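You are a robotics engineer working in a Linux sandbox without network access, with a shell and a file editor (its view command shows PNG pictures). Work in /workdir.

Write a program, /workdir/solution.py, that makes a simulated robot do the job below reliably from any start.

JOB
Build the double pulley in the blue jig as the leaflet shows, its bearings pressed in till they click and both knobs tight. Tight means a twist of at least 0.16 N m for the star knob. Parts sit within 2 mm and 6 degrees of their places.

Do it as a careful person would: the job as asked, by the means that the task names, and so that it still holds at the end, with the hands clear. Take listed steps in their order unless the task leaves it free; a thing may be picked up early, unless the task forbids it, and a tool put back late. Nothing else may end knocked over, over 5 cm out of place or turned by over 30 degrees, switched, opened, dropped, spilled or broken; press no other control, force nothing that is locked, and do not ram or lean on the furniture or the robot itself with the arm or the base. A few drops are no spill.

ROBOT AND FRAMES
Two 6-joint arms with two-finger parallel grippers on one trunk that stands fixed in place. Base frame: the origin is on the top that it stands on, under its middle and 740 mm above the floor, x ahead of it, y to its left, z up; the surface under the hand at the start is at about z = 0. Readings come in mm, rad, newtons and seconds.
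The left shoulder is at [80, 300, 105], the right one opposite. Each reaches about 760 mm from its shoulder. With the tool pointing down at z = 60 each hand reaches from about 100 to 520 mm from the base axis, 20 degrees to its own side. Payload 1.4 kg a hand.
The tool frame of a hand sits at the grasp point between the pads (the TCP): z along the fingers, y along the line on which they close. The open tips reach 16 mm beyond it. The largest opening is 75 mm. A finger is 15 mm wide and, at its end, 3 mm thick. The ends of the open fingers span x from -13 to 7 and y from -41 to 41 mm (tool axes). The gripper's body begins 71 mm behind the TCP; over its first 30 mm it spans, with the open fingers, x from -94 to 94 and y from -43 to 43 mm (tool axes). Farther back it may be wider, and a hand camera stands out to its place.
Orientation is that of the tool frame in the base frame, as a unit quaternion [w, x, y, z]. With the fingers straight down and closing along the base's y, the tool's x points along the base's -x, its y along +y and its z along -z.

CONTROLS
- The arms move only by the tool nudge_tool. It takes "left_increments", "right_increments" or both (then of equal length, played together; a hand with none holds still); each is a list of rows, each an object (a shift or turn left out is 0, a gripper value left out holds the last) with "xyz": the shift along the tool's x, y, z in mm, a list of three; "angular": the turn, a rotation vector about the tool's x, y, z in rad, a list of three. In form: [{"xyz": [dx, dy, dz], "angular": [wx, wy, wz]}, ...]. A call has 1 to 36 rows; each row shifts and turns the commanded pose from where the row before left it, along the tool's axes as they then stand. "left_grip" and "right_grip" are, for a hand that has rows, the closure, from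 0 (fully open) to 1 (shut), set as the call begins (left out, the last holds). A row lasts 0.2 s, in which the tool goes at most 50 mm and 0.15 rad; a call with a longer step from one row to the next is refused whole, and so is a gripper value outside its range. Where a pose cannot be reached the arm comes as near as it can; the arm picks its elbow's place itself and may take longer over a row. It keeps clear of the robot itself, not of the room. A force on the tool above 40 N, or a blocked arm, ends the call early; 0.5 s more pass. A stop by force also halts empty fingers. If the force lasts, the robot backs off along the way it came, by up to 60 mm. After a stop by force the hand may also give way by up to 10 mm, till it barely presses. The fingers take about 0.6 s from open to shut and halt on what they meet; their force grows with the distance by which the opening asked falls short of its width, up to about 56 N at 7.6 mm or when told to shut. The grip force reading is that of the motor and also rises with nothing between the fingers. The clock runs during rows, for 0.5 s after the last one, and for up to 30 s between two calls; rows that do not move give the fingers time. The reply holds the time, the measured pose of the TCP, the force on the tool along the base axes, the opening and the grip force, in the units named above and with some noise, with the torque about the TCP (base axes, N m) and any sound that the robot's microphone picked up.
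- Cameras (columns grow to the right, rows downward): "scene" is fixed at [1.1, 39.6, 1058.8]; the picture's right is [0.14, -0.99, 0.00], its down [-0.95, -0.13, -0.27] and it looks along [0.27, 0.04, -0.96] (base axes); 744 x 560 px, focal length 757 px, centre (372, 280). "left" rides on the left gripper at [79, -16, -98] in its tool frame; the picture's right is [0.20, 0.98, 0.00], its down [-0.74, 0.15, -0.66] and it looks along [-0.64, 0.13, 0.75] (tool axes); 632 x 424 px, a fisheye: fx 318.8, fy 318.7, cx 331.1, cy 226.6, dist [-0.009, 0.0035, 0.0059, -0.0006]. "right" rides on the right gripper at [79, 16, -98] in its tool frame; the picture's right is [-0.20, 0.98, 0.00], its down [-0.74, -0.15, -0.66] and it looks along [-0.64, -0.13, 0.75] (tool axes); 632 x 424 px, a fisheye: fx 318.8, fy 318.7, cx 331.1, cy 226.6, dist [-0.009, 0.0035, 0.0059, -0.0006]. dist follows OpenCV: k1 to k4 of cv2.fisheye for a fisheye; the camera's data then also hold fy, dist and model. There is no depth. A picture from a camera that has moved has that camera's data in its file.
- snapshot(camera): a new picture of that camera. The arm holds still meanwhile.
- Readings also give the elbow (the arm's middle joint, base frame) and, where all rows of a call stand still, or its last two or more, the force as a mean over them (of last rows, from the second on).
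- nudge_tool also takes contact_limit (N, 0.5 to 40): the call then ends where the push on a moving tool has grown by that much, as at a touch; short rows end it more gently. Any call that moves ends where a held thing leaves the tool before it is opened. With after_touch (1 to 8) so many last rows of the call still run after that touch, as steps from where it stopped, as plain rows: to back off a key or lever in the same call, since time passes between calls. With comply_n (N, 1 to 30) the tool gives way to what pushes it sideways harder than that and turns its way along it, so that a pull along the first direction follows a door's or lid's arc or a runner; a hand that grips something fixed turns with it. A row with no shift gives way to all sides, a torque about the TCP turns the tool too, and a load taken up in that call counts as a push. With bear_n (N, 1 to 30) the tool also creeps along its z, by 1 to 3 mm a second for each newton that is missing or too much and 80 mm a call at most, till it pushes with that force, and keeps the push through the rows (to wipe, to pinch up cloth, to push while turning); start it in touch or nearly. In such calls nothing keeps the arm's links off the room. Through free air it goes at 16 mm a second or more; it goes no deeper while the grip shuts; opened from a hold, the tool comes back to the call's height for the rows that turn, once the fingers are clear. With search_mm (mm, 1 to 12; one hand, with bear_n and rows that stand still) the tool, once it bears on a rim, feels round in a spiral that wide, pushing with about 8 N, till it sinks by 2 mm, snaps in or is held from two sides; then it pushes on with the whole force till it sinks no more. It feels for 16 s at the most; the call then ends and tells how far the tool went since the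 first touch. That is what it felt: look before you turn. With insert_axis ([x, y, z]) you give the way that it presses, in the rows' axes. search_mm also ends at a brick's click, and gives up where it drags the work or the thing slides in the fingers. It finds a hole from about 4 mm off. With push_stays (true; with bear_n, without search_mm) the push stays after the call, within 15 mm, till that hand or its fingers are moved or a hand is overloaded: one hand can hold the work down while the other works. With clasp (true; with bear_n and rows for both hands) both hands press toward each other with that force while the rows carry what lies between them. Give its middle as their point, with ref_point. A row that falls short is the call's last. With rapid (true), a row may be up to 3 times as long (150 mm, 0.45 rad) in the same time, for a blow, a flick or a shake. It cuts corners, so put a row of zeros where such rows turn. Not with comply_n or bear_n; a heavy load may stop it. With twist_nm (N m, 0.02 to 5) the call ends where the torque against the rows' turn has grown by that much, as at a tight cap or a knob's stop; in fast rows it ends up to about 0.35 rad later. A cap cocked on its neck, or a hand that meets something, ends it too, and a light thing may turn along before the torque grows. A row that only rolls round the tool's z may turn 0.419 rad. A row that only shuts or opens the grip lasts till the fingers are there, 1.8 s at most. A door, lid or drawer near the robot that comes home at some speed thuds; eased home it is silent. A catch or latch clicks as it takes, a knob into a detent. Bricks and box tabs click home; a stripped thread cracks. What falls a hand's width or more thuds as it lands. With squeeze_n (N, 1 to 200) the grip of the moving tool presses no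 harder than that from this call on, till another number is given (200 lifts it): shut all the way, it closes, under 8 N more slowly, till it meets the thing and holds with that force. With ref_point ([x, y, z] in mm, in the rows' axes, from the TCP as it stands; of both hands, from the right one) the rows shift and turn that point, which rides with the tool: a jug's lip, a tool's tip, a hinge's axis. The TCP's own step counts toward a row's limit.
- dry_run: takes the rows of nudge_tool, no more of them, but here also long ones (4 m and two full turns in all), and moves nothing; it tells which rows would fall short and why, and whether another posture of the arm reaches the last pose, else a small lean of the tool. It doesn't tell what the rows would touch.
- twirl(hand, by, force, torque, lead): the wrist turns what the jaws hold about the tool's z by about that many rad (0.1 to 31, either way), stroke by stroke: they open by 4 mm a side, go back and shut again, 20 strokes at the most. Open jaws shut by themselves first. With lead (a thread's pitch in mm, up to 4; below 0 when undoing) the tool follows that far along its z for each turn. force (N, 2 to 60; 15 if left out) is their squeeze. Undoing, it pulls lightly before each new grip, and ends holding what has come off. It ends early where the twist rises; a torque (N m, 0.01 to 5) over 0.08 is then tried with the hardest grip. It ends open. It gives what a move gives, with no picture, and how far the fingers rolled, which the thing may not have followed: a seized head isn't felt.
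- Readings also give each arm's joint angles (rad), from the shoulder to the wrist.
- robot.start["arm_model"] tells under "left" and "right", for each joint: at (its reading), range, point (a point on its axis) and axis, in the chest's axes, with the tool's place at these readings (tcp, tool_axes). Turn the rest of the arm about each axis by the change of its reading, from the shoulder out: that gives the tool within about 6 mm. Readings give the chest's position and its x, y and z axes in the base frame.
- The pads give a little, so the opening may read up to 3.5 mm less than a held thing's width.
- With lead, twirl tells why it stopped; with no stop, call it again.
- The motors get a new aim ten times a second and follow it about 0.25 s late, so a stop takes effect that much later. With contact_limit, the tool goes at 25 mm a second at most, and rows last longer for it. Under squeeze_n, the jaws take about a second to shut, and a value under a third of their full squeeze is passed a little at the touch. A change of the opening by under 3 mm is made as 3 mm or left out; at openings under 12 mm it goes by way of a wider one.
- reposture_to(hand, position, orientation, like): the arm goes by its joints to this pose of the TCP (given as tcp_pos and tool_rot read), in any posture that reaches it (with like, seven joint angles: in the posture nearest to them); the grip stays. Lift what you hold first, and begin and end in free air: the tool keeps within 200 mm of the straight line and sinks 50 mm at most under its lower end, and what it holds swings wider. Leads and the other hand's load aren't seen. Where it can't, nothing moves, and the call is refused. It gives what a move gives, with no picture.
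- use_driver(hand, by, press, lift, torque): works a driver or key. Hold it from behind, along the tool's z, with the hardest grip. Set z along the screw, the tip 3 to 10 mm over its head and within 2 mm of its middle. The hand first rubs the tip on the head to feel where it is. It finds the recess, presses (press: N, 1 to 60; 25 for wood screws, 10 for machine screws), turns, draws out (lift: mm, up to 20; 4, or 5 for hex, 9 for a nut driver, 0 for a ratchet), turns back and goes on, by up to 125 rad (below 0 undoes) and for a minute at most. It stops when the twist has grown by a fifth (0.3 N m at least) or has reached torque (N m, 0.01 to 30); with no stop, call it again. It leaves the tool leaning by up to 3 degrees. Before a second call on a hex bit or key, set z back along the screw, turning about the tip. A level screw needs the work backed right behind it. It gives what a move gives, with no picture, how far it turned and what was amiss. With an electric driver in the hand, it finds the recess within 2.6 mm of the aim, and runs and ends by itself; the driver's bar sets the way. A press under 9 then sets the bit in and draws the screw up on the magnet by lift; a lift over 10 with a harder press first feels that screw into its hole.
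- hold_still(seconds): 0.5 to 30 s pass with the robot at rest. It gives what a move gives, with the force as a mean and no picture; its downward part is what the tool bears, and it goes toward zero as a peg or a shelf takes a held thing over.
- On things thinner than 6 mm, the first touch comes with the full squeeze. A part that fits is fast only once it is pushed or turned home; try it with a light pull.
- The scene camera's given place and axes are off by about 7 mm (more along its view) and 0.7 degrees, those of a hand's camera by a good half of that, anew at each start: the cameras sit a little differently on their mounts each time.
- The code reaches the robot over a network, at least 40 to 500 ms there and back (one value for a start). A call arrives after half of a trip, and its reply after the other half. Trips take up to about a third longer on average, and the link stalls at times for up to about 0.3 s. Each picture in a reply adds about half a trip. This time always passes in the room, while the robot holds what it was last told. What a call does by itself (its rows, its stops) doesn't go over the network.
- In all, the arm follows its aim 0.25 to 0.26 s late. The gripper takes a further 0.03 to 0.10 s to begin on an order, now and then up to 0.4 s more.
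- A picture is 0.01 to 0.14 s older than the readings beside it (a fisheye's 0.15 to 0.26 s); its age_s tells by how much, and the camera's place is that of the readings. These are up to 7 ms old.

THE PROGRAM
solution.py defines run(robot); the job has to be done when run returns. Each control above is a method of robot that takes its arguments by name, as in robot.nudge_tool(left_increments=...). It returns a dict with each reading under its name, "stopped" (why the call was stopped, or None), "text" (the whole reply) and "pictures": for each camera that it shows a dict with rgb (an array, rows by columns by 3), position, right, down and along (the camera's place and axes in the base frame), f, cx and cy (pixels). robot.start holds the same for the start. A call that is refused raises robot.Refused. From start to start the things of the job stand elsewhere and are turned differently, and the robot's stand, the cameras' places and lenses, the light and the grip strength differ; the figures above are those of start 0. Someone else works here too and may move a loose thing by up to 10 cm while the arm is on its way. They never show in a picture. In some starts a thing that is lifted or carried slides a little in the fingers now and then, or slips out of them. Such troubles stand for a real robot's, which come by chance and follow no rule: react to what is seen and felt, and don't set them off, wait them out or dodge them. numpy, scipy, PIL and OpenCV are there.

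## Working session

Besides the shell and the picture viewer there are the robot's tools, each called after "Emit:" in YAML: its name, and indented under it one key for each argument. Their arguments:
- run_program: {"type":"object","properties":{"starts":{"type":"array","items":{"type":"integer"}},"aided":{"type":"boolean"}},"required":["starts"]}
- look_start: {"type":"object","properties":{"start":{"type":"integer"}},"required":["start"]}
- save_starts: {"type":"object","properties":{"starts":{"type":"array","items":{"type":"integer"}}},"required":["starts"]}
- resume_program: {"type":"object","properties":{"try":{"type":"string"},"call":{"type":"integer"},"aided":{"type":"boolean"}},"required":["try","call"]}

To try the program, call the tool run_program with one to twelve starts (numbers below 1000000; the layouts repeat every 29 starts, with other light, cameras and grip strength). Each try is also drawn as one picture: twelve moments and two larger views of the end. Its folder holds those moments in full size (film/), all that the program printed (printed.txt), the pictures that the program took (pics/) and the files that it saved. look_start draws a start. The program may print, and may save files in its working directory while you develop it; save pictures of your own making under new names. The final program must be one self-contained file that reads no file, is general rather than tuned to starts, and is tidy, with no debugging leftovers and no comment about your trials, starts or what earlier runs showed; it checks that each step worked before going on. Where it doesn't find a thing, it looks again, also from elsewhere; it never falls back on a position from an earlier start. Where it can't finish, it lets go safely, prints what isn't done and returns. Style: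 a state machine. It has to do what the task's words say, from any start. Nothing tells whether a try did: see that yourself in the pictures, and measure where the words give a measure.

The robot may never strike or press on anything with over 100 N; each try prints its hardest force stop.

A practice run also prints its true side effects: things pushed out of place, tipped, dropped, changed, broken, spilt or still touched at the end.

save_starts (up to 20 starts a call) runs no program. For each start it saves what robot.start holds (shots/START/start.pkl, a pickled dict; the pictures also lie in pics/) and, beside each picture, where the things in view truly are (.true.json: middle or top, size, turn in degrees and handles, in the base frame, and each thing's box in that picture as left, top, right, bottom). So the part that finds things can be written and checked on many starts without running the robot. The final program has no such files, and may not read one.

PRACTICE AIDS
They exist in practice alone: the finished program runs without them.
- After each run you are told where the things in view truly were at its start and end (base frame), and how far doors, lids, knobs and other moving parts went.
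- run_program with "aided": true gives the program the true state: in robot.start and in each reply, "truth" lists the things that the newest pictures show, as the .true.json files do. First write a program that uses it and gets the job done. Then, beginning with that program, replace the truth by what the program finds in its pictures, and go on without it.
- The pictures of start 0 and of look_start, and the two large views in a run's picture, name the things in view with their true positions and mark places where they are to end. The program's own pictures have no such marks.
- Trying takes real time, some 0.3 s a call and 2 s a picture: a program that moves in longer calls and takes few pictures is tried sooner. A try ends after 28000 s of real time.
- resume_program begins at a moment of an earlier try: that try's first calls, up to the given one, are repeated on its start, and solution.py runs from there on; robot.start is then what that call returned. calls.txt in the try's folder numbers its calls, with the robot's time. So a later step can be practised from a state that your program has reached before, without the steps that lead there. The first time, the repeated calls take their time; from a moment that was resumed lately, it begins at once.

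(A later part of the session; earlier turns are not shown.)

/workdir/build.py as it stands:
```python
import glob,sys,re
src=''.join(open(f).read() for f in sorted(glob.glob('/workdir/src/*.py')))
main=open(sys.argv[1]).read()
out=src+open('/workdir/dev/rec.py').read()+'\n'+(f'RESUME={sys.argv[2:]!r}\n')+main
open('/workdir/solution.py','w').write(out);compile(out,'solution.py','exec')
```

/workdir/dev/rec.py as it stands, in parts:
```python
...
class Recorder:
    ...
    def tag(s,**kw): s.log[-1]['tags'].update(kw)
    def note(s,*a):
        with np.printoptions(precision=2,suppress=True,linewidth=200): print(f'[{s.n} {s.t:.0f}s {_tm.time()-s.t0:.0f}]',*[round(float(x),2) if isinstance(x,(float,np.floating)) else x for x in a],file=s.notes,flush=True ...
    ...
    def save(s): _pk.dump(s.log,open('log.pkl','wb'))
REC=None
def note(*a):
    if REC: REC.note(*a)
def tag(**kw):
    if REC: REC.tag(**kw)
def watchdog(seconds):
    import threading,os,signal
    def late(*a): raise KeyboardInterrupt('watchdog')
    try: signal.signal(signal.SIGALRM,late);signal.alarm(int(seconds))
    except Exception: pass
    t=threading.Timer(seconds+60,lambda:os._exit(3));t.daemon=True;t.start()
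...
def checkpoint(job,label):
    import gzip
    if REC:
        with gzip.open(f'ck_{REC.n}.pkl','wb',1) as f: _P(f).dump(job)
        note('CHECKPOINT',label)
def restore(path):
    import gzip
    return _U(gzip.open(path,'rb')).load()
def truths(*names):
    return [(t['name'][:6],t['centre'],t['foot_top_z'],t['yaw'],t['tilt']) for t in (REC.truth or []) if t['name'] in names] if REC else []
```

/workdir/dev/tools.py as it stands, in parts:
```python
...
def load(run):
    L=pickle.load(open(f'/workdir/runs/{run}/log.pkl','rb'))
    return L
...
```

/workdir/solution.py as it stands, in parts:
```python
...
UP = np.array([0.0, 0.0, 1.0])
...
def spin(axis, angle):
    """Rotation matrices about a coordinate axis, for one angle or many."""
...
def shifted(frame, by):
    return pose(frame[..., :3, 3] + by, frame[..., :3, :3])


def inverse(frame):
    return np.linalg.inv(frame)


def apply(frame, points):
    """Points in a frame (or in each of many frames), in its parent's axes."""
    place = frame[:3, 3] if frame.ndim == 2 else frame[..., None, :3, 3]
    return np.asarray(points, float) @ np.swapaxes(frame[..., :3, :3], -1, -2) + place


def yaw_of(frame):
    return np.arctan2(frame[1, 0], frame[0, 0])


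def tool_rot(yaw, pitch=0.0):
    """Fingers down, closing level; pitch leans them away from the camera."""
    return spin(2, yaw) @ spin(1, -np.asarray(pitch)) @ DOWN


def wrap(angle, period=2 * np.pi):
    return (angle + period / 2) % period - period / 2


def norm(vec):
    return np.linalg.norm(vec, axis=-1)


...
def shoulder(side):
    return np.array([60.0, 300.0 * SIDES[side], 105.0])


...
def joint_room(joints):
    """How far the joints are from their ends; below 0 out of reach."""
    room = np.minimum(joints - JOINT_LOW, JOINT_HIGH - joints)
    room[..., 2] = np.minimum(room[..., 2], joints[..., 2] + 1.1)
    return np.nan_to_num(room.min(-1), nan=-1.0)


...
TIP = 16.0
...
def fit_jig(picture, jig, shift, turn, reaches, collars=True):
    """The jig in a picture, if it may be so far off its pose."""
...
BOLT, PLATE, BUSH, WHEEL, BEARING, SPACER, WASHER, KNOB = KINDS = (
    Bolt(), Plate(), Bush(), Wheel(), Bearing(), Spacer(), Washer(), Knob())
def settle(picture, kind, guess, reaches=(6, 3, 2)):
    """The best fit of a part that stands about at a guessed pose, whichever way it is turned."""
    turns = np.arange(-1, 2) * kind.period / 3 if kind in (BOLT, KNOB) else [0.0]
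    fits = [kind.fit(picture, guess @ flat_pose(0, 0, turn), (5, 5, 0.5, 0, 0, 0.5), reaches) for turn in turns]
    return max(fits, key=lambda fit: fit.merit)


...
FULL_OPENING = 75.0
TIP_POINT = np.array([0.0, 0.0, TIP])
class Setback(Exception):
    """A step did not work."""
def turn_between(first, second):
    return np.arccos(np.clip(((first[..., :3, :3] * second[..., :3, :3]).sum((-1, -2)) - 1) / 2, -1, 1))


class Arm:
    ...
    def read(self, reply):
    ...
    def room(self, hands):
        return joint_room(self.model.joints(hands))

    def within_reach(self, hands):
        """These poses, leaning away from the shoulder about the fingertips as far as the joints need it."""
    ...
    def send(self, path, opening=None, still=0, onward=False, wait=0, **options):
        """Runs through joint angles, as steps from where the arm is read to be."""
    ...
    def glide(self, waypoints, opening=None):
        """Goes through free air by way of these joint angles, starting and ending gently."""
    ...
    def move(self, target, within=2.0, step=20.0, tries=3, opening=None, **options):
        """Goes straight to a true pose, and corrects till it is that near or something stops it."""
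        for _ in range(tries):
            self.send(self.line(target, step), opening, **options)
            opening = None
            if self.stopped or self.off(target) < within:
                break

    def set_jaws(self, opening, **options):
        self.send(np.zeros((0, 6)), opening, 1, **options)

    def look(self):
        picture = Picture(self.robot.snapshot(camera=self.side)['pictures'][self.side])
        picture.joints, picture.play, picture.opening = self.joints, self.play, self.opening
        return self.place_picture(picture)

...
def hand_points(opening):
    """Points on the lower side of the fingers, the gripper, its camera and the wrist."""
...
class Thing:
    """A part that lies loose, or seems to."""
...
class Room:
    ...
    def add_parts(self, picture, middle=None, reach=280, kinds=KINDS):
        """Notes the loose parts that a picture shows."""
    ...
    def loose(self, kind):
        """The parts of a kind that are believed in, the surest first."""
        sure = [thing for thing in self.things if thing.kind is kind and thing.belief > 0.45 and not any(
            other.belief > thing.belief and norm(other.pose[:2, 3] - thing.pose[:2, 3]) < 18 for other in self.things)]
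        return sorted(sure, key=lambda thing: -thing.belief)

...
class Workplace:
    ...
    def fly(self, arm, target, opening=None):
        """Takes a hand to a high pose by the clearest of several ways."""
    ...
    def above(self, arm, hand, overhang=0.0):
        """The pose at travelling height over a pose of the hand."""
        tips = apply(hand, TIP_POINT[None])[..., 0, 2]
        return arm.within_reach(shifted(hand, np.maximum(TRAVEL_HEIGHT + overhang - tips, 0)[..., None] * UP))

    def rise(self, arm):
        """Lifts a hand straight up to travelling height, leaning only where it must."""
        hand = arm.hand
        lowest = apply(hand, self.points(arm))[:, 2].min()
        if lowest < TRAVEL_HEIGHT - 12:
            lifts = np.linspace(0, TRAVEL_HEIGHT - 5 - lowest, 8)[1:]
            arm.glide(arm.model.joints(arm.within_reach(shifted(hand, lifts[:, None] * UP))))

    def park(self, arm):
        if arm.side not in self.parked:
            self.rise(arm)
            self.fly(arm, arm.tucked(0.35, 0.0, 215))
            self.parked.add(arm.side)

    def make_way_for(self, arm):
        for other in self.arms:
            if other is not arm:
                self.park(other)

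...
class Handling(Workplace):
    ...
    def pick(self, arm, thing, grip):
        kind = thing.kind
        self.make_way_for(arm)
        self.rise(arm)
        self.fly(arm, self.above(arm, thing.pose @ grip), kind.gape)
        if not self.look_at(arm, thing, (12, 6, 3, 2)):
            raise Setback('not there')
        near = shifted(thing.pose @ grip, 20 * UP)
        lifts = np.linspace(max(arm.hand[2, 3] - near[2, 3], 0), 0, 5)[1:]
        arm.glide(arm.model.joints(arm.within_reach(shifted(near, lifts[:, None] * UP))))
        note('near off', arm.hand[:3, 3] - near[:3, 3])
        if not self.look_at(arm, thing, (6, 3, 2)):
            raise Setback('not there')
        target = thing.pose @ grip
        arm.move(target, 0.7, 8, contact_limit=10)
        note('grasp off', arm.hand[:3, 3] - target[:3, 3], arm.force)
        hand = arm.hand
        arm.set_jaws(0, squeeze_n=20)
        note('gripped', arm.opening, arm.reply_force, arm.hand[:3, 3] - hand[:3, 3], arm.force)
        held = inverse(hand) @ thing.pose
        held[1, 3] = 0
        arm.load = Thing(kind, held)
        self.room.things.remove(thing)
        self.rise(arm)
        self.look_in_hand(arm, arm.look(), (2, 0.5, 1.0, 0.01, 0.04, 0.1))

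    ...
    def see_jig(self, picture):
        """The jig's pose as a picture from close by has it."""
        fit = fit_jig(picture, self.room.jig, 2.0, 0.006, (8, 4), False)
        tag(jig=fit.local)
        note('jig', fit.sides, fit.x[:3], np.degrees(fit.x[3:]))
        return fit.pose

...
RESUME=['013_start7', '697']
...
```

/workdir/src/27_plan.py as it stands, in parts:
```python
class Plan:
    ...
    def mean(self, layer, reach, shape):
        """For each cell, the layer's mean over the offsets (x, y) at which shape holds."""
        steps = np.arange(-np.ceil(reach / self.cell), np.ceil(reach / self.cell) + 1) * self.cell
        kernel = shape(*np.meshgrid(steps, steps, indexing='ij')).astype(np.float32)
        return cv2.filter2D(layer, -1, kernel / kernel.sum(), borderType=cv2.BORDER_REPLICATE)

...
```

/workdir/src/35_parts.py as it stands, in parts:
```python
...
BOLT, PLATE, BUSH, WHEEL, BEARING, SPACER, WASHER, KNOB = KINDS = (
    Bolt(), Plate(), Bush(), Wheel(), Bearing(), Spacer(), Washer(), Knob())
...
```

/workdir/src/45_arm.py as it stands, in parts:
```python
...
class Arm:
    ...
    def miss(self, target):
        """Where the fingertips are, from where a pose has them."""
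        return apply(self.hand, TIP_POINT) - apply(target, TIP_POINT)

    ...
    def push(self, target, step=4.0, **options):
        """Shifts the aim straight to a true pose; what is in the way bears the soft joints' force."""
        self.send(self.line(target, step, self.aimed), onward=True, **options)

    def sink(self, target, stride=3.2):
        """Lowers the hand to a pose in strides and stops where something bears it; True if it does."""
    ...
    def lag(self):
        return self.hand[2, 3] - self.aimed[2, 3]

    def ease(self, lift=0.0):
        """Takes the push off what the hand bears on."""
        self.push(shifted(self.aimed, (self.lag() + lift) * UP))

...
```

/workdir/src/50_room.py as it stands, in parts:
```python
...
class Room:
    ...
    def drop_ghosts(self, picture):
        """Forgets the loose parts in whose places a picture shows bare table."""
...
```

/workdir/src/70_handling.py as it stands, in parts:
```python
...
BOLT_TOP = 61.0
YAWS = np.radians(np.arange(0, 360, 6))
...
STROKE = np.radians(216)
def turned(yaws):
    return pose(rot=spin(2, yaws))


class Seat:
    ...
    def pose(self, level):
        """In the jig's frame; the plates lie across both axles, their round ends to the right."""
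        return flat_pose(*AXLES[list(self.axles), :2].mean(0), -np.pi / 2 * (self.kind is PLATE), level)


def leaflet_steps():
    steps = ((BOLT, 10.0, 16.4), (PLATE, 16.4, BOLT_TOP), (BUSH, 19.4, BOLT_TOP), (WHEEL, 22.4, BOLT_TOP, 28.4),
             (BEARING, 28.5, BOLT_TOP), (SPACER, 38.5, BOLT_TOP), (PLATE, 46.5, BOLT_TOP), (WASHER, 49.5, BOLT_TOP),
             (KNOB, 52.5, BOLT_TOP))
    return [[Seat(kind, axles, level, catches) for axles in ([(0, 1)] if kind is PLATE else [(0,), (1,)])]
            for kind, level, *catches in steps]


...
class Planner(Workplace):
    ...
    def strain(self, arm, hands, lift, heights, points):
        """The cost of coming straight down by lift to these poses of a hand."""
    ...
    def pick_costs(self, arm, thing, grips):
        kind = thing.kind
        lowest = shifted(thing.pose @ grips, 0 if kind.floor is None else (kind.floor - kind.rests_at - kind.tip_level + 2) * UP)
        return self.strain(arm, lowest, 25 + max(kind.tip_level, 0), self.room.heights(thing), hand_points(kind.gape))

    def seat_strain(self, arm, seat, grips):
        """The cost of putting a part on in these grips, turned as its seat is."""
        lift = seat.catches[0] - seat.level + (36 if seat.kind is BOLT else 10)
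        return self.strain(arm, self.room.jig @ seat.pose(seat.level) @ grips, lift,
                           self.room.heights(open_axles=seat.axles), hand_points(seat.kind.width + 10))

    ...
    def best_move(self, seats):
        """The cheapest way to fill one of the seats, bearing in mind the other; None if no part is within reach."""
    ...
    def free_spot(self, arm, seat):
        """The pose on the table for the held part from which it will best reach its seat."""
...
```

View /workdir/shots/11/pics/000_scene.png

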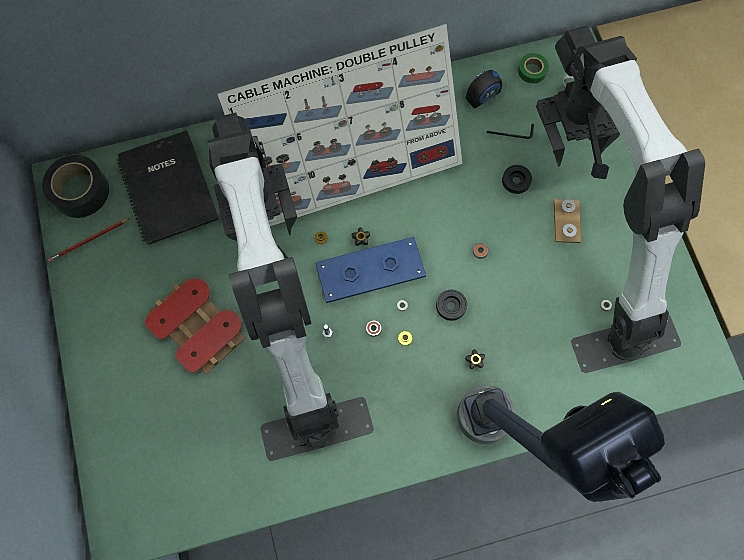

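```bash
cd /workdir && mv src/70_handling.py src/70_plan.py && cat > src/75_hands.py <<'E'
# ----------------------------------------------------------------------------
# Taking parts up, putting them on, pressing and screwing.
# ----------------------------------------------------------------------------

PECKS = ((0, 0), (1.7, 0), (-1.7, 0), (0, 1.7), (0, -1.7), (3.2, 0), (-3.2, 0), (2, 2), (-2, -2), (2, -2), (-2, 2))
THREAD_PITCH = 1.5
TIGHT_TWIST = 0.45


class Hands(Planner):
    def come_down(self, arm, target):
        """From above to a pose a little over the work."""
        lifts = np.linspace(max(arm.hand[2, 3] - target[2, 3], 0), 0, 5)[1:]
        arm.glide(arm.model.joints(arm.within_reach(shifted(target, lifts[:, None] * UP))))

    def look_at(self, picture, thing, reaches):
        """Sets a loose part's pose by a picture; False if it isn't there."""
        fit = settle(picture, thing.kind, thing.pose, reaches)
        tag(fit=fit.local, kind=thing.kind.name, cam=picture.pose)
        note('look_at', thing.kind.name, fit.share, fit.pose[:3, 3] - thing.pose[:3, 3])
        if fit.share >= thing.kind.least_share:
            thing.pose = fit.pose
        return fit.share >= thing.kind.least_share

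    def look_in_hand(self, arm, picture, spread):
        """Sets the held part's pose by a picture, if it may have shifted along the pads and turned by spread."""
        kind, hand = arm.load.kind, arm.hand
        part = hand @ arm.load.pose
        axes = np.stack([np.cross(hand[:3, 1], part[:3, 2]), hand[:3, 1], part[:3, 2]], 1)
        pivot = pose(apply(part, kind.touch_level * UP), Rotation.from_matrix(axes).as_matrix())
        fit = kind.fit(picture, part, spread, (10, 5, 2, 2), pivot)
        tag(fit=fit.local, kind=kind.name, hand=hand, cam=picture.pose, opening=arm.opening)
        note('in hand', fit.share, fit.x[:3], np.degrees(fit.x[3:]), (inverse(hand) @ fit.pose)[:3, 3], arm.opening, truths(kind.name, near=apply(hand, TIP_POINT)))
        if fit.share > 0.3:
            arm.load.pose = inverse(hand) @ fit.pose
        return fit.share

    def see_jig(self, picture):
        """The jig's pose as a picture from close by has it."""
        fit = fit_jig(picture, self.room.jig, 2.0, 0.006, (8, 4), False)
        tag(jig=fit.local)
        note('jig', fit.sides, fit.x[:3], np.degrees(fit.x[3:]))
        return fit.pose

    def feel_floor(self, arm, target, floor):
        """Touches the surface under a pose with the fingertips; returns how much higher it is than thought."""
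        def tips(hand):
            return apply(hand, hand_points(arm.opening))[:, 2].min()

        touching = shifted(target, (floor - tips(target)) * UP)
        arm.move(shifted(touching, 4.5 * UP), 1.5, 2.0)
        if not arm.sink(shifted(touching, -9 * UP)):
            raise Setback('no surface under the fingertips')
        error = tips(arm.hand) + 0.2 * arm.lag() - floor
        note('floor', error, arm.lag(), arm.force)
        return error

    def take(self, arm, thing, grip):
        """Grips a part that the open hand hovers over."""
        kind = thing.kind
        if kind.floor is not None:
            error = self.feel_floor(arm, thing.pose @ grip, kind.floor)
            if abs(error) > 4.5:
                arm.ease(2.0)
                raise Setback('the fingers met something beside the ' + kind.name)
            thing.pose = shifted(thing.pose, error * UP)
            arm.push(thing.pose @ grip)
        arm.move(thing.pose @ grip, 1.6, 0.8 if kind is BUSH else 1.2)
        note('grasp off', arm.miss(thing.pose @ grip))
        arm.set_jaws(0)
        note('gripped', arm.opening)
        if not -3.5 < arm.opening - kind.width < 2.0:
            arm.set_jaws(kind.gape)
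            raise Setback('the grip on the %s is %.0f mm wide' % (kind.name, arm.opening))
        self.room.things.remove(thing)
        thing.pose = inverse(arm.hand) @ thing.pose
        thing.pose[1, 3] = 0
        arm.load = thing
        self.look_in_hand(arm, arm.look(), (2.5, 0.5, 0.4 if kind.floor is not None else 1.5, 0.01, 0.01, 0.1))

    def let_go(self, arm):
        arm.ease()
        arm.set_jaws(min(arm.opening + 12, FULL_OPENING))
        arm.load = None
        self.rise(arm)

    def bring_over(self, arm, seat, turn):
        """Carries the held part to just over its seat and looks; returns the jig's pose as seen from there."""
        self.make_way_for(arm)
        self.rise(arm)
        over = self.room.jig @ seat.pose(seat.catches[0] + 7) @ turned(turn) @ inverse(arm.load.pose)
        self.fly(arm, self.above(arm, shifted(over, 6 * UP), max(seat.kind.tip_level, 0)))
        self.come_down(arm, over)
        picture = arm.look()
        self.look_in_hand(arm, picture, (0.5, 0.3, 2.0, 0.005, 0.02, 0.02))
        return self.see_jig(picture)

    def put_on(self, arm, seat):
        """Slides the held part down into its seat, trying round about where it catches, and lets go."""
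        costs = self.seat_strain(arm, seat, turned(seat.turns) @ inverse(arm.load.pose))
        if not np.isfinite(costs.min()):
            raise Setback('the %s hand does not reach the seat in this grip' % arm.side)
        turn = seat.turns[np.argmin(costs + 0.05 * turn_between(
            self.room.jig @ seat.pose(0) @ turned(seat.turns) @ inverse(arm.load.pose), arm.hand))]
        jig = self.bring_over(arm, seat, turn)
        offset = np.zeros(3)

        def hand_at(level):
            return shifted(jig @ seat.pose(level) @ turned(turn) @ inverse(arm.load.pose), offset)

        for catch in seat.catches:
            for peck in PECKS:
                offset = np.array([arm.hand[:3, :2] @ peck])[0] * [1, 1, 0]
                arm.push(hand_at(catch + 3.5), 8.0)
                arm.move(hand_at(catch + 3.5), 0.8, 1.5, tries=5)
                aligned = arm.miss(hand_at(catch + 3.5))
                arm.sink(hand_at(catch - 8.5))
                level = arm.miss(hand_at(0))[2]
                note('peck', peck, aligned, level - catch, arm.lag(), truths(seat.kind.name, near=apply(arm.hand, TIP_POINT)))
                if level < catch - 4.2:
                    break
                arm.push(hand_at(catch + 4.5))
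                self.look_in_hand(arm, arm.look(), (0.5, 0.3, 1.0, 0.005, 0.1, 0.02))
            else:
                raise Setback('the %s does not go on' % seat.name)
        stop = max(seat.level, 38.4 - BEARING.tip_level) if seat.kind is BEARING else seat.level
        if level > stop + 6:
            arm.push(hand_at(stop + 3), 6.0)
        arm.sink(hand_at(stop - 1))
        level = arm.miss(hand_at(0))[2]
        note('down', level - stop, arm.lag(), arm.force)
        if level > stop + 4:
            raise Setback('the %s sticks above its seat' % seat.name)
        self.let_go(arm)

    def set_down(self, arm, spot):
        """Lays the held part on the table."""
        thing, hand = arm.load, spot @ inverse(arm.load.pose)
        self.make_way_for(arm)
        self.rise(arm)
        self.fly(arm, self.above(arm, hand, max(thing.kind.tip_level, 0)))
        self.come_down(arm, shifted(hand, 8 * UP))
        arm.sink(shifted(hand, -6 * UP))
        thing.pose, thing.quality, thing.belief, thing.relays = spot, 0.3, 3.0, thing.relays + 1
        self.room.things.append(thing)
        self.let_go(arm)

    def seen_in_seat(self, picture, seat):
        """Whether a picture shows the part in its seat."""
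        part = self.see_jig(picture) @ seat.pose(seat.level)
        turns = np.arange(3) * seat.kind.period / 3 if seat.kind is KNOB else [0.0]
        fit = max((seat.kind.fit(picture, part @ turned(turn), (0.6, 0.6, 3, 0, 0, 0.5 if seat.kind is KNOB else 0.05), (6, 3, 2))
                   for turn in turns), key=lambda fit: fit.merit)
        tag(fit=fit.local, kind=seat.kind.name)
        note('SEATED?', seat.name, fit.share, fit.x[:3], truths(seat.kind.name, near=part[:3, 3]))
        return fit.share > 0.35 and abs(fit.x[2]) < 4

    def press(self, seat, top, force, click=False):
        """Presses with the fingertips at both sides of a bolt, up to a force or a click; returns the level reached."""
        hands = self.room.jig @ seat.pose(top + TIP) @ pose(rot=tool_rot(YAWS))
        heights = self.room.heights(open_axles=seat.axles)
        costs = np.array([self.strain(arm, hands, 35, heights, hand_points(18)) + 0.05 * turn_between(hands, arm.hand)
                          + 0.3 * (arm.side in self.parked) + norm(hands[0, :2, 3] - shoulder(arm.side)[:2]) / 200 for arm in self.arms])
        index, choice = np.unravel_index(costs.argmin(), costs.shape)
        arm, local, clear = self.arms[index], inverse(self.room.jig) @ hands[choice], (BOLT_TOP + 5 - top) * UP
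        self.make_way_for(arm)
        self.rise(arm)
        self.fly(arm, self.above(arm, hands[choice]), 18.0)
        self.come_down(arm, shifted(hands[choice], clear + 2 * UP))
        hand = self.see_jig(arm.look()) @ local
        arm.move(shifted(hand, clear), 1.0)
        arm.move(shifted(hand, 8 * UP), 0.9)
        unloaded, clicks = arm.force[2], arm.clicks
        for depth in np.arange(0, 45, 3.5):
            arm.push(shifted(hand, -depth * UP))
            note('press', depth, arm.miss(hand), arm.force - [0, 0, unloaded])
            if arm.stopped or arm.force[2] - unloaded > force or (click and arm.clicks > clicks):
                break
        level = top + arm.miss(hand)[2]
        arm.ease(3.0)
        self.rise(arm)
        return level

    def screw_on(self, arm, seat):
        """Starts the held knob on its bolt and turns it, stroke by stroke, till it is tight."""
        held = inverse(arm.load.pose)
        joints = arm.model.joints(self.room.jig @ seat.pose(BOLT_TOP) @ turned(YAWS) @ held)
        first = YAWS[np.where(joint_room(joints) > 0.06, joints[:, 5], -np.inf).argmax()]
        jig = self.bring_over(arm, seat, first)
        held = inverse(arm.load.pose)

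        def hand_at(level, turn):
            return jig @ seat.pose(0) @ pose(np.asarray(level)[..., None] * UP, spin(2, first - turn)) @ held

        def twist(start, end, rows, level, opening, **options):
            turns = np.linspace(start, end, rows + 1)[1:]
            levels = level - THREAD_PITCH * np.maximum(turns - start, 0) / (2 * np.pi)
            arm.send(arm.model.joints(hand_at(levels, turns), (0, np.sign(start - end))), opening, True, 2 * (opening is not None), **options)

        def turned_by():
            return wrap(first - yaw_of(inverse(jig @ seat.pose(0)) @ arm.hand @ inverse(held)) - stroke / 2) + stroke / 2

        turns = np.arange(0, STROKE + 0.01, YAWS[1])
        able = np.cumprod(arm.room(hand_at(BOLT_TOP + 0 * turns, turns)) > 0.03).sum()
        stroke = (able - 1) // 12 * KNOB.period
        if stroke <= 0:
            raise Setback('the wrist cannot turn the ' + seat.name)
        for peck in PECKS[:5]:
            jig = shifted(jig, arm.hand[:3, :2] @ peck)
            arm.move(hand_at(BOLT_TOP + 3.5, 0), 0.7, 1.5, tries=6)
            arm.push(hand_at(BOLT_TOP - 5, 0))
            note('knob down', arm.miss(hand_at(BOLT_TOP, 0)), arm.force)
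            twist(0, stroke, 24, BOLT_TOP - 5, None, twist_nm=0.3)
            now = turned_by()
            arm.push(hand_at(BOLT_TOP + 7, now))
            note('knob pull', np.degrees([stroke, now]), arm.miss(hand_at(BOLT_TOP, now)), arm.force, truths(KNOB.name, near=apply(arm.hand, TIP_POINT)))
            if arm.lag() < -3.5:
                break
            twist(now, 0, 20, BOLT_TOP + 7, None)
            jig = shifted(jig, -arm.hand[:3, :2] @ peck)
        else:
            raise Setback('the %s does not take its thread' % seat.name)
        level, arm.load = BOLT_TOP - 3, None
        arm.push(hand_at(level, now))
        for _ in range(int(9 * 2 * np.pi / stroke)):
            back = now - stroke if now > stroke - 0.3 else now - now // KNOB.period * KNOB.period
            twist(now, max(back, 0), 10, level, 50.0, rapid=True)
            slowly = level < seat.level - 0.5
            twist(max(back, 0), stroke, 24 if slowly else 12, level, 0.0, twist_nm=0.25, rapid=True)
            now, level = turned_by(), level - THREAD_PITCH * stroke / (2 * np.pi)
            note('stroke', np.degrees(now), level, arm.miss(hand_at(0, now)), arm.torque, arm.force, arm.opening, bool(arm.stopped))
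            if abs(arm.opening - KNOB.width) > 4:
                raise Setback('the %s is not between the fingers' % seat.name)
            if arm.stopped:
                for _ in range(10):
                    if abs(arm.torque[2]) > TIGHT_TWIST:
                        arm.push(arm.hand)
                        note('tight', arm.miss(hand_at(0, now)), truths(KNOB.name, near=apply(arm.hand, TIP_POINT)))
                        return self.let_go(arm)
                    twist(now, now + 0.06, 1, level, None)
                    now += 0.06
                    note('  more', np.degrees([now, turned_by()]), arm.torque)
        raise Setback('the %s does not get tight' % seat.name)


E
cat > src/80_job.py <<'E'
# ----------------------------------------------------------------------------
# The job, as a state machine: each state does its step and returns the next.
# ----------------------------------------------------------------------------

class Job:
    MOST_SETBACKS = 20
    MOST_SEARCHES = 30

    def __init__(self, robot):
        self.robot, self.hands = robot, Hands(robot)
        self.room = self.hands.room
        self.steps = leaflet_steps()
        self.move = None
        self.setbacks = self.searches = 0

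    def run(self, state=None):
        state = state or self.survey
        while state is not None:
            try:
                note('>>', state.__name__)
                state = state()
            except (Setback, self.robot.Refused) as trouble:
                print('Setback:', trouble)
                note('SETBACK', trouble)
                self.setbacks += 1
                state = self.recover if self.setbacks <= self.MOST_SETBACKS else None

    def survey(self):
        self.hands.survey()
        for _ in range(10):
            missing = [kind for kind in KINDS if len(self.room.loose(kind)) < 2]
            if missing:
                self.hands.search(missing)
        return self.choose

    def choose(self):
        self.steps = [seats for seats in self.steps if seats]
        if not self.steps:
            return self.finish
        checkpoint(self, 'choose')
        self.move = move = self.hands.best_move(self.steps[0])
        if move is None:
            return self.search
        note('DO', move.seat.name, move.arm.side, move.cost, move.relay, move.thing.pose[:2, 3], 'pitch', np.arccos(-move.grip[2, 2]))
        return self.approach

    def search(self):
        self.searches += 1
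        if self.searches > self.MOST_SEARCHES:
            return None
        self.hands.search(KINDS)
        return self.choose

    def approach(self):
        hands, arm, thing, grip = self.hands, self.move.arm, self.move.thing, self.move.grip
        planned = hands.pick_costs(arm, thing, grip)
        hands.make_way_for(arm)
        hands.rise(arm)
        hands.fly(arm, hands.above(arm, thing.pose @ grip), thing.kind.gape)
        picture = arm.look()
        there = hands.look_at(picture, thing, (12, 6, 3, 2))
        thing.quality = 1.0
        if not there:
            self.room.things.remove(thing)
        self.room.drop_ghosts(picture)
        self.room.add_parts(picture, thing.pose[:3, 3], 140)
        if not there or thing not in self.room.things or hands.pick_costs(arm, thing, grip) > planned + 1.2:
            return self.choose
        return self.grip

    def grip(self):
        hands, arm, thing, grip = self.hands, self.move.arm, self.move.thing, self.move.grip
        hands.come_down(arm, shifted(thing.pose @ grip, 20 * UP))
        if not hands.look_at(arm.look(), thing, (6, 3, 2)):
            thing.failed_grips.append(grip)
            raise Setback('the %s does not show under the hand' % thing.kind.name)
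        thing.failed_grips.append(grip)
        hands.take(arm, thing, grip)
        thing.failed_grips.clear()
        return self.relay if self.move.relay else self.screw if thing.kind is KNOB else self.put_on

    def relay(self):
        self.hands.set_down(self.move.arm, self.hands.free_spot(self.move.arm, self.move.seat))
        return self.choose

    def put_on(self):
        self.hands.put_on(self.move.arm, self.move.seat)
        return self.check

    def screw(self):
        self.hands.screw_on(self.move.arm, self.move.seat)
        return self.check

    def check(self):
        seat = self.move.seat
        self.hands.seen_in_seat(self.move.arm.look(), seat)
        self.room.built.append(Thing(seat.kind, self.room.jig @ seat.pose(seat.level)))
        self.steps[0].remove(seat)
        return self.press if seat.kind is BEARING else self.choose

    def press(self):
        seat = self.move.seat
        self.hands.press(seat, seat.level + BEARING.height, 31, True)
        return self.choose

    def recover(self):
        arm = self.move.arm
        if arm.load is not None and arm.opening < 0.6 * arm.load.kind.width:
            kind, arm.load = arm.load.kind, None
            place = apply(arm.hand, TIP_POINT)
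            arm.set_jaws(FULL_OPENING)
            self.hands.rise(arm)
            picture = arm.look()
            note('DROP', kind.name, place, truths(kind.name))
            self.room.add_parts(picture)
            self.hands.search(KINDS, place)
            note('DROP', kind.name, place, truths(kind.name))
            if len(self.room.loose(kind)) < sum(seat.kind is kind for seats in self.steps for seat in seats):
                return None
        self.hands.rise(arm)
        return self.choose if arm.load is None else self.relay

    def finish(self):
        for arm in self.hands.arms:
            self.hands.park(arm)
        print('done')


E
python3 - <<'E'
p='/workdir/dev/rec.py';s=open(p).read()
a=s.index('def truths')
s=s[:a]+'''def truths(*names,near=None):
    T=[t for t in ((REC.truth or []) if REC else []) if t['name'] in names]
    if near is not None: T=sorted(T,key=lambda t:norm(np.subtract(t['centre'],near)))[:1]
    return ' '.join('<%d,%d z%d-%d y%d t%d>'%(*t['centre'][:2],*t['foot_top_z'],t['yaw'],t['tilt']) for t in T)
'''
open(p,'w').write(s)
E
cat > tmp/m4.py <<'E'
def run(robot):
    global REC
    watchdog(2700);robot=REC=Recorder(robot,int(RESUME[1]) if RESUME else 0)
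    try:
        job=restore(f'/workdir/runs/{RESUME[0]}/ck_{RESUME[1]}.pkl') if RESUME else Job(robot)
        job.steps=[s for s in job.steps if s and s[0].kind is not KNOB]
        job.MOST_SETBACKS=4
        job.run(job.choose if RESUME else None)
        print('left',[s.name for ss in job.steps for s in ss][:1])
    except BaseException: print(_tb.format_exc()[-300:])
    robot.save()
E
python3 build.py tmp/m4.py && python3 -m pyflakes solution.py 2>/dev/null | head; df -h /workdir | tail -1; du -sh runs; ls -la runs/011_start7 | head
```

```text
/dev/vda        252G  2.5G   79G   4% /
709M	runs
total 25380
drwxr-xr-x  4 agent agent    4096 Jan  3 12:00 .
drwxr-xr-x 24 agent agent    4096 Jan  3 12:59 ..
-rw-r--r--  1 agent agent   14714 Jan  1  1970 calls.txt
-rw-r--r--  1 agent agent 1441909 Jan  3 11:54 ck_505.pkl
-rw-r--r--  1 agent agent 1441893 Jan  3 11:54 ck_520.pkl
-rw-r--r--  1 agent agent 1441867 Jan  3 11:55 ck_535.pkl
-rw-r--r--  1 agent agent 1441877 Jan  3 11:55 ck_547.pkl
-rw-r--r--  1 agent agent 1441822 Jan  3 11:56 ck_562.pkl
-rw-r--r--  1 agent agent 1441858 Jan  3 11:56 ck_570.pkl
```

Emit:
run_program:
  starts: [41]
  aided: true

```text
start 41: the program ran to its end; ended at 619 s after 483 calls; force stops 0; side effects: none; picture: runs/016_start41/film.png
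truly, at the start (base frame, mm): side plate middle [232.0, 416.0, 18.0], turned -65.0 degrees; side plate middle [313.0, 454.0, 18.0], turned -65.0 degrees; axle bolt middle [462.0, 134.0, 26.0], turned 12.0 degrees; flanged bush middle [283.0, 266.0, 5.0], turned -24.0 degrees; pulley wheel middle [422.0, -18.0, 8.0], turned 102.0 degrees; spacer middle [226.0, -267.0, 4.0], turned -107.0 degrees; washer middle [370.0, -304.0, 17.0], turned -123.0 degrees; axle bolt middle [443.0, 80.0, 26.0], turned -51.0 degrees; flanged bush middle [277.0, 216.0, 5.0], turned 100.0 degrees; pulley wheel middle [156.0, 171.0, 8.0], turned 33.0 degrees; spacer middle [387.0, 160.0, 4.0], turned -65.0 degrees; washer middle [414.0, -332.0, 17.0], turned -123.0 degrees; ball bearing middle [227.0, -84.0, 5.0], turned -130.0 degrees; star knob middle [315.0, -128.0, 11.0], turned -11.0 degrees; ball bearing middle [222.0, 13.0, 5.0], turned -109.0 degrees; star knob middle [414.0, -171.0, 11.0], turned 136.0 degrees
truly, at the end (base frame, mm): side plate middle [327.0, 75.0, 18.0], turned -90.0 degrees; side plate middle [328.0, 74.0, 48.0], turned -90.0 degrees; axle bolt middle [327.0, 35.0, 36.0], turned -30.0 degrees; pulley wheel middle [328.0, 35.0, 30.0], turned 100.0 degrees; washer middle [328.0, 35.0, 51.0], turned -127.0 degrees; axle bolt middle [328.0, 115.0, 36.0], turned -30.0 degrees; pulley wheel middle [328.0, 115.0, 30.0], turned 55.0 degrees; washer middle [328.0, 114.0, 51.0], turned -114.0 degrees; star knob middle [315.0, -128.0, 11.0], turned -11.0 degrees; star knob middle [414.0, -171.0, 11.0], turned 136.0 degrees; plate rest middle [272.0, 435.0, 8.0], turned -65.0 degrees; washer pegs middle [392.0, -318.0, 10.0], turned -123.0 degrees; hex key middle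 [548.0, -285.0, 3.0], turned -115.0 degrees; enamel mug middle [568.0, -455.0, 40.0], turned 50.0 degrees; notebook middle [608.0, 425.0, 7.0], turned -84.0 degrees; pencil middle [538.0, 595.0, 4.0], turned -75.0 degrees
done
left []
```

```bash
cd /workdir; grep -v -E "CHECKPOINT|>>|fly |jig \[" runs/016_start41/notes.txt | cut -c1-170 | sed 's/  */ /g' | head -150
```

```text
[20 33s 30] learnt left 1248 [0.37 0.5 0.12 0.26 0.39 0.15 0.27 0.4 ] [-2.08 0.17 -0.4 1.48 -0.5 2.09 0.01 -0.02 0.83 1.33 0.09 0.01] [11.94 6.77 -0.35 0.07 
[39 65s 57] learnt right 752 [0.21 0.16 0.3 0.2 0.25 0.29 0.4 0.23] [-2.6 0.39 -0.11 4.26 0.94 -0.28 0.04 -0. 0.95 1.87 0.07 0.02] [ 0.76 1.14 -0.1 -0.35 
[39 65s 68] DO axle bolt on the left left 0.0 False [440.35 69.4 ] pitch 0.0
[42 85s 81] look_at axle bolt 0.82 [ 2.54 1.01 -0.12]
[44 87s 84] look_at axle bolt 0.91 [ 0.34 -0.06 -0.26]
[48 92s 87] floor 0.38 3.39 [ 2.2 -2.8 8.1]
[49 94s 89] grasp off [ 1.46 -0.41 -0.39]
[50 95s 90] gripped 8.3
[51 95s 91] in hand 0.82 [-0.6 -0.01 -0.14] [-0.18 -0.43 0.84] [-0.01 -0.08 32.86] 8.3 <445,79 z0-51 y-51 t0>
[55 101s 98] in hand 0.73 [ 0.01 0.02 -0.15] [-0.01 -0.09 -0.16] [-0.06 -0.07 33.02] 8.3 <325,114 z25-76 y-30 t1>
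[65 111s 109] peck (0, 0) [0.26 0.12 0.02] -7.1 1.4 <328,115 z10-62 y-30 t1>
[66 112s 110] down -0.6 0.4 [ 1.1 -1.7 5.7]
[70 116s 114] SEATED? axle bolt on the left 0.91 [ 0.52 0.44 -1.42] <328,115 z10-61 y-30 t0>
[70 116s 114] DO axle bolt on the right left 0.1 False [463.76 122.82] pitch 0.0
[72 123s 120] look_at axle bolt 0.89 [-0.35 -0.47 -0.13]
[74 125s 122] look_at axle bolt 0.77 [-0.22 -0.07 -0.35]
[78 130s 125] floor 0.23 3.31 [ 3.5 -0.7 7.5]
[81 134s 128] grasp off [-0.26 0.8 0.07]
[82 135s 129] gripped 8.3
[83 135s 130] in hand 0.77 [-2.03 0.06 -0.06] [-0.11 -0.06 -0.43] [ 2.85 0.02 32.11] 8.3 <462,134 z0-52 y12 t0>
[87 141s 138] in hand 0.95 [-0. 0. -0.08] [-0.04 -0.2 -0.19] [ 2.77 0. 32.19] 8.3 <329,33 z23-75 y-31 t0>
[93 147s 145] peck (0, 0) [ 0.59 -0.31 0.47] -6.63 1.87 <328,35 z10-62 y-30 t0>
[94 148s 146] down 0.66 1.66 [-2.6 2.1 -0.9]
[98 152s 150] SEATED? axle bolt on the right 0.95 [ 0.1 -0.6 -0.37] <328,35 z10-61 y-30 t0>
[98 152s 150] DO side plate left 0.5 False [243.44 414.85] pitch 0.0
[100 158s 155] look_at side plate 1.0 [0.57 0.73 0.79]
[102 160s 158] look_at side plate 0.94 [ 0.36 -0.07 -0.01]
[104 162s 159] grasp off [-0.59 -0.87 -0.25]
[105 164s 161] gripped 55.4
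[106 164s 162] in hand 1.0 [ 0.02 -0.12 0.21] [-0.13 0.8 -0.03] [ 0.74 -0.13 13.34] 55.4 <231,416 z16-19 y-65 t0>
[110 171s 174] in hand 1.0 [ 0.05 -0.04 -0.09] [-0.02 0.02 -0.05] [ 0.69 -0.16 13.43] 55.4 <328,73 z68-71 y-90 t0>
[115 176s 181] peck (0, 0) [ 0.09 -0.28 0.24] 0.72 3.22 <328,73 z62-66 y-90 t0>
[117 177s 183] in hand 1.0 [ 0. -0.01 -0.04] [ 0. -0.02 -0. ] [ 0.69 -0.17 13.47] 55.4 <328,73 z67-71 y-90 t0>
[122 183s 191] peck (1.7, 0) [-0.3 0.45 0.72] -6.92 1.58 <328,75 z55-59 y-90 t0>
[125 187s 196] down 1.21 2.2 [ 1.2 -1.2 -0.9]
[129 190s 201] SEATED? side plate 0.86 [-0.48 -0.68 -0.16] <327,75 z16-19 y-90 t0>
[129 190s 202] DO flanged bush on the left left 0.0 False [282.22 212.62] pitch 0.0
[131 198s 208] look_at flanged bush 0.84 [-1.3 0.24 -0.26]
[133 200s 211] look_at flanged bush 0.91 [-0.16 -0.4 -0.22]
[137 205s 215] floor 1.35 4.24 [ 1.4 3.7 16.9]
[139 207s 216] grasp off [-0.17 -0.12 0.06]
[140 208s 217] gripped 14.0
[141 208s 218] in hand 0.78 [-0.73 0.05 -0.14] [ 0.03 -0.03] [ 0.5 0.05 20.81] 14.0 <277,216 z0-9 y100 t0>
[145 214s 225] in hand 0.51 [ 0.29 -0.03 2. ] [-0. -0.09] [ 0.2 0.02 18.81] 14.0 <328,116 z67-77 y98 t1>
[150 219s 232] peck (0, 0) [ 0.42 -0.3 1.13] -8.19 0.31 <328,115 z51-60 y98 t0>
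[153 223s 241] down 1.23 2.23 [-3.1 0.5 6.7]
[157 227s 247] SEATED? flanged bush on the left 0.62 [ 0.7 0.16 -1.67] <329,114 z19-28 y98 t0>
[157 227s 247] DO flanged bush on the right left 0.0 False [289.91 261.85] pitch 0.0
[159 231s 251] look_at flanged bush 0.96 [-0.77 0.79 -0.18]
[161 233s 253] look_at flanged bush 0.8 [-0.11 -0.03 -0.34]
[165 238s 257] floor 0.92 3.79 [ 4.1 -0.3 21.9]
[167 240s 258] grasp off [ 0.68 0.18 -0.28]
[168 241s 259] gripped 14.0
[169 241s 260] in hand 0.68 [-0.59 -0.02 -0.16] [ 0.04 -0.07] [ 0.76 -0.01 20.49] 14.0 <283,266 z0-9 y-25 t0>
[173 247s 269] in hand 0.5 [ 0.27 0.02 -0.44] [ 0.01 -0.26] [ 0.45 0.01 20.93] 14.0 <328,34 z68-78 y-27 t0>
[179 254s 279] peck (0, 0) [ 0. -0.08 -0.45] -9.05 -0.55 <328,35 z52-61 y-27 t1>
[182 258s 288] down -0.89 0.11 [-2.4 2.9 3.6]
[186 261s 298] SEATED? flanged bush on the right 0.71 [ 0.44 -0.36 -1.67] <328,34 z19-28 y-27 t0>
[186 261s 299] DO pulley wheel on the left left 0.0 False [157.86 172.21] pitch 0.0
[188 265s 302] look_at pulley wheel 1.0 [ 0.59 -0.37 -0.39]
[190 267s 305] look_at pulley wheel 0.98 [-0.16 -0.52 0.02]
[193 271s 307] floor 2.64 2.99 [ 2.7 2.6 12.7]
[194 272s 308] grasp off [-1.41 0.08 -0.67]
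[195 273s 310] gripped 57.2
[196 273s 311] in hand 0.98 [ 0.06 0.14 -1.94] [0.13 0.35] [-0.79 0.16 18.56] 57.2 <156,171 z0-16 y33 t0>
[200 279s 319] in hand 1.0 [ 0.5 0.11 -0.4 ] [-0. 0.5] [-1.21 0.26 18.97] 57.2 <327,114 z68-84 y55 t0>
[205 285s 326] peck (0, 0) [-0.05 0.55 -1.21] -7.93 0.57 <327,115 z55-71 y55 t1>
[213 293s 337] peck (0, 0) [ 0.59 0.17 -0.88] -7.71 0.79 <329,115 z22-39 y55 t1>
[214 294s 340] down -2.01 -1.01 [-0.2 -0.4 0.5]
[218 298s 350] SEATED? pulley wheel on the left 0.97 [ 1.18 0.21 -2.57] <329,115 z22-38 y55 t0>
[218 298s 351] DO pulley wheel on the right right 0.0 False [417.16 -30.8 ] pitch 0.0
[221 305s 356] look_at pulley wheel 0.98 [-0.68 3.01 -2.03]
[223 307s 359] look_at pulley wheel 0.98 [ 1.04 -0.86 -1.16]
[227 312s 363] floor -0.75 2.4 [-3.3 -2.6 3.2]
[229 314s 364] grasp off [-0.32 0.14 1.18]
[230 315s 366] gripped 57.2
[231 315s 367] in hand 0.94 [-0.3 -0.2 -0.07] [-0.13 -0.01] [-0.41 -0.22 18.57] 57.2 <422,-18 z0-16 y102 t0>
[235 321s 375] in hand 0.98 [ 0.15 -0.07 -0.2 ] [-0. 0.06] [-0.55 -0.28 18.77] 57.2 <328,34 z71-87 y100 t0>
[241 327s 383] peck (0, 0) [-0.39 -0.07 -0.37] -8.29 0.21 <328,36 z55-71 y100 t0>
[246 333s 395] peck (0, 0) [0.09 0.02 0.31] -7.5 1.01 <328,36 z23-40 y100 t0>
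[247 334s 398] down -0.97 0.03 [-0.6 -1.4 -1. ]
[251 337s 405] SEATED? pulley wheel on the right 0.93 [ 0.33 0.41 -2.67] <328,36 z22-38 y100 t0>
[251 337s 405] DO ball bearing on the left left 0.0 False [217.27 11.05] pitch 0.0
[254 346s 412] look_at ball bearing 1.0 [ 1.06 -0.47 0.03]
[256 348s 414] look_at ball bearing 1.0 [-0.36 -0.02 0.11]
[259 352s 417] floor 2.18 2.63 [ 1.4 -1.2 7.6]
[260 353s 418] grasp off [-1.35 -0.2 -0.57]
[261 354s 419] gripped 28.4
[262 354s 420] in hand 0.98 [-1.25 -0.17 -0.43] [-0.02 0.46] [ 0.38 -0.17 20.57] 28.4 <222,12 z0-10 y-109 t0>
[266 359s 428] in hand 0.98 [ 0.19 -0.03 -0.19] [-0.02 -0.14] [ 0.17 -0.21 20.76] 28.4 <328,115 z70-80 y-112 t0>
[272 366s 448] peck (0, 0) [ 0.72 0.14 -1.23] -9.44 -0.94 <329,115 z51-62 y-112 t0>
[275 369s 473] down -0.86 0.14 [ 2.2 -1.3 6.1]
[279 373s 499] SEATED? ball bearing on the left 0.81 [-0.02 -0.19 1.09] <329,115 z30-40 y-111 t0>
[285 379s 506] press 0.0 [0.34 0.32 1.82] [ 4. -2. 4.6]
[286 380s 511] press 3.5 [0.12 0.28 0.71] [ 2.4 -0.9 11.4]
[287 381s 517] robot: nudge_tool heard: snap
[287 381s 517] press 7.0 [-0.33 0.4 -0.8 ] [ 3.3 -0.9 16.4]
[289 384s 525] DO ball bearing on the right left 0.0 False [217.46 -86.04] pitch 0.0
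[291 387s 528] look_at ball bearing 1.0 [ 1.21 -0.16 0.08]
[293 389s 531] look_at ball bearing 1.0 [0.28 0.03 0.37]
[296 392s 533] floor 2.72 3.08 [ 3.1 -2.1 8. ]
[298 394s 534] grasp off [0.37 0.12 0.51]
[299 396s 535] gripped 28.4
[300 396s 536] in hand 0.95 [-2.01 -0.27 -0.47] [-0.1 0.56] [ 2.52 -0.29 22.29] 28.4 <227,-84 z0-10 y-131 t0>
[304 401s 544] in hand 0.97 [ 0.24 0.03 -0.33] [-0.03 0.1 ] [ 2.29 -0.26 22.62] 28.4 <328,35 z67-77 y-133 t1>
[310 408s 559] peck (0, 0) [ 0.39 -0.21 0.31] -6.28 2.22 <328,35 z55-65 y-133 t1>
[313 411s 569] down 0.51 1.5 [-1.9 1.6 -1. ]
[317 414s 576] SEATED? ball bearing on the right 0.81 [-0.23 0.19 0.68] <328,35 z30-40 y-133 t0>
[324 422s 584] press 0.0 [-0.73 0.06 1.5 ] [ 3.1 -2.7 8.2]
[325 423s 589] press 3.5 [-1.24 0.14 0.9 ] [ 2.3 -0.6 10.4]
[326 424s 594] robot: nudge_tool heard: snap
[326 424s 594] press 7.0 [-2. -0.24 -0.69] [ 2.9 -1.5 15.1]
[328 426s 602] DO spacer on the right right 0.0 False [ 210.58 -270.12] pitch 0.0
[331 435s 609] look_at spacer 1.0 [-0.01 0.37 0.12]
[333 437s 611] look_at spacer 0.79 [-1.33 0.05 0.14]
[336 440s 614] floor 2.43 2.8 [ 1.4 2.3 13.1]
[337 442s 614] grasp off [ 0.58 0.11 -0.6 ]
[338 443s 615] gripped 18.7
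[339 443s 616] in hand 0.67 [-1.91 0.17 -0.17] [ 0.02 -0.28] [ 2.7 0.17 17.63] 18.7 <227,-268 z0-8 y-108 t0>
[343 449s 626] in hand 0.92 [ 0.32 -0.06 -0.53] [-0.01 -0.78] [ 2.3 0.11 18.16] 18.7 <328,36 z66-75 y-51 t1>
[351 458s 647] peck (0, 0) [0.08 0.55 0.08] -8.46 0.04 <327,35 z52-61 y-51 t2>
[354 461s 661] down 0.45 1.44 [0.5 0.2 0.8]
[358 464s 671] SEATED? spacer on the right 0.54 [ 0.13 -0.35 0.14] <328,35 z39-47 y-51 t0>
[358 464s 671] DO spacer on the left left 0.4 False [391.15 152.3 ] pitch 0.0
[361 473s 677] look_at spacer 1.0 [-2.21 -0.09 -0.01]
[363 476s 679] look_at spacer 0.88 [-0.15 0.28 -0.02]
[368 481s 683] floor 0.25 3.27 [ 4.1 -0.8 10.3]
[369 482s 684] grasp off [ 0.28 -1.12 -1.04]
[370 483s 685] gripped 18.7
[371 483s 685] in hand 0.62 [-1.06 0.12 -0.12] [ 0.01 -0.17] [ 1.12 0.12 16.46] 18.7 <387,160 z0-8 y-64 t0>
[375 488s 692] in hand 0.81 [ 0.48 -0.18 -0.64] [ 0.01 -0.47] [ 0.6 -0.06 17.1 ] 18.7 <329,114 z68-76 y-66 t0>
[380 494s 705] peck (0, 0) [0.19 0.2 0.39] -9.01 -0.51 <328,114 z52-60 y-67 t1>
[383 497s 722] down -0.33 0.67 [ 2.6 -0.7 5.4]
[387 501s 737] SEATED? spacer on the left 0.5 [-0.43 -0.74 0.18] <328,114 z39-47 y-67 t0>
[387 501s 737] DO side plate left 0.0 False [327.78 450.71] pitch 0.0
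[389 506s 742] look_at side plate 0.99 [-0.9 0.2 0.29]
[391 508s 744] look_at side plate 0.91 [ 0.26 -0.4 -0.19]
[393 510s 746] grasp off [ 0.13 -0.23 0.3 ]
[394 512s 748] gripped 55.4
[395 512s 749] in hand 1.0 [-0.69 -0.13 0.39] [-0.06 0.84 0.18] [ 0.5 -0.13 13.91] 55.4 <313,454 z16-19 y-65 t0>
[399 518s 760] in hand 0.94 [-0.01 -0.03 -0.11] [-0.02 0.01 -0.03] [ 0.51 -0.16 14.02] 55.4 <325,75 z69-72 y-90 t0>
[405 525s 774] peck (0, 0) [ 0.25 0.41 -0.55] -8.57 -0.08 <327,75 z52-56 y-90 t0>
[408 528s 782] down -0.29 0.71 [ 0.7 -0.1 -1.7]
[412 531s 789] SEATED? side plate 0.95 [ 0.05 -0.11 -0.44] <328,74 z46-49 y-90 t0>
[412 531s 790] DO washer on the right right 0.0 False [ 352.95 -312.42] pitch 0.0
[415 539s 796] look_at washer 1.0 [0.91 0.74 0.01]
[417 541s 798] look_at washer 0.9 [-0.39 0.92 -0.17]
[421 546s 805] floor 1.28 4.18 [ 4. -2.5 17.5]
[423 549s 807] grasp off [-0.33 0.05 0.99]
[424 550s 809] gripped 25.9
```

```bash
cd /workdir && python3 - <<'E'
p='src/75_hands.py';s=open(p).read()
s=s.replace("""                aligned = arm.miss(hand_at(catch + 3.5))
""","""                aligned = arm.miss(hand_at(catch + 3.5))
                align_note(arm, seat, jig, catch + 3.5, aligned + offset)
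""")
open(p,'w').write(s)
p='dev/rec.py';s=open(p).read()
s+='''def align_note(arm,seat,jig,level,known):
    if not (REC and REC.truth): return
    at=(jig@seat.pose(level))[:3,3]
    P=sorted([t for t in REC.truth if t['name']==seat.kind.name],key=lambda t:norm(np.subtract(t['centre'],at)*[1,1,3]))
    B=sorted([t for t in REC.truth if t['name']==BOLT.name],key=lambda t:norm(np.subtract(t['centre'],at)[:2]))[:len(seat.axles)]
    if P and len(B)==len(seat.axles) and seat.kind is not BOLT:
        d=np.subtract(P[0]['centre'],np.mean([b['centre'] for b in B],0))-known;h=arm.hand[:3,:2]*[[1],[1],[0]]
        note('ALIGN',seat.kind.name.split()[-1],*(d@(h/norm(h.T))),np.mean(P[0]['foot_top_z'])-seat.kind.height/2-level-known[2],float(np.arccos(-arm.hand[2,2])))
'''
open(p,'w').write(s)
E
python3 build.py tmp/m4.py; tail -32 runs/016_start41/notes.txt | grep -v -E "CHECKPOINT|>>|fly |jig \[" | cut -c1-170 | sed 's/  */ /g'
```

```text
[434 561s 847] in hand 0.56 [-0.15 0. -0.84] [0.01 4.42] [ 1.09 0.31 16.22] 25.9 <329,35 z66-69 y-126 t0>
[440 567s 860] peck (1.7, 0) [ 0.64 0.07 -0.16] -7.25 1.25 <327,35 z52-57 y-127 t5>
[442 569s 876] down 0.85 1.85 [2.2 2.2 1.8]
[446 572s 887] SEATED? washer on the right 0.77 [-0.2 0.8 -0.02] <328,35 z49-52 y-127 t0>
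[446 572s 888] DO washer on the left right 0.45 False [ 395.58 -341.43] pitch 0.3
[448 577s 892] look_at washer 0.87 [-1.14 -0.4 0.07]
[450 579s 894] look_at washer 0.97 [-1.09 0.12 -0.26]
[454 584s 898] floor 0.48 3.42 [-2.8 -0.3 16.3]
[456 586s 900] grasp off [0.65 0.78 0.07]
[457 587s 902] gripped 25.6
[458 587s 903] in hand 0.89 [ 1.37 0.13 -0.12] [0.03 0.51] [ 0.21 0.13 17.39] 25.6 <415,-331 z16-19 y-118 t0>
[462 595s 915] in hand 0.93 [ 0.12 -0.01 -0.07] [-0.02 0.56] [ 0.12 0.12 17.48] 25.6 <330,113 z64-67 y-114 t0>
[467 600s 943] peck (0, 0) [ 0.69 0.06 -0.01] -0.74 4.71 <331,115 z61-64 y-114 t1>
[469 602s 951] in hand 0.8 [ 0.03 -0.03 -0.03] [-0.01 0.16] [ 0.11 0.08 17.52] 25.6 <331,116 z66-69 y-115 t1>
[476 609s 985] peck (1.7, 0) [-0.25 -0.4 -1.49] -10.57 -2.04 <328,115 z51-53 y-114 t0>
[478 611s 1008] down -0.03 0.98 [-1.3 -2. 5. ]
[482 614s 1037] SEATED? washer on the left 0.75 [-0.96 -0.6 -0.08] <328,114 z49-52 y-114 t0>
```

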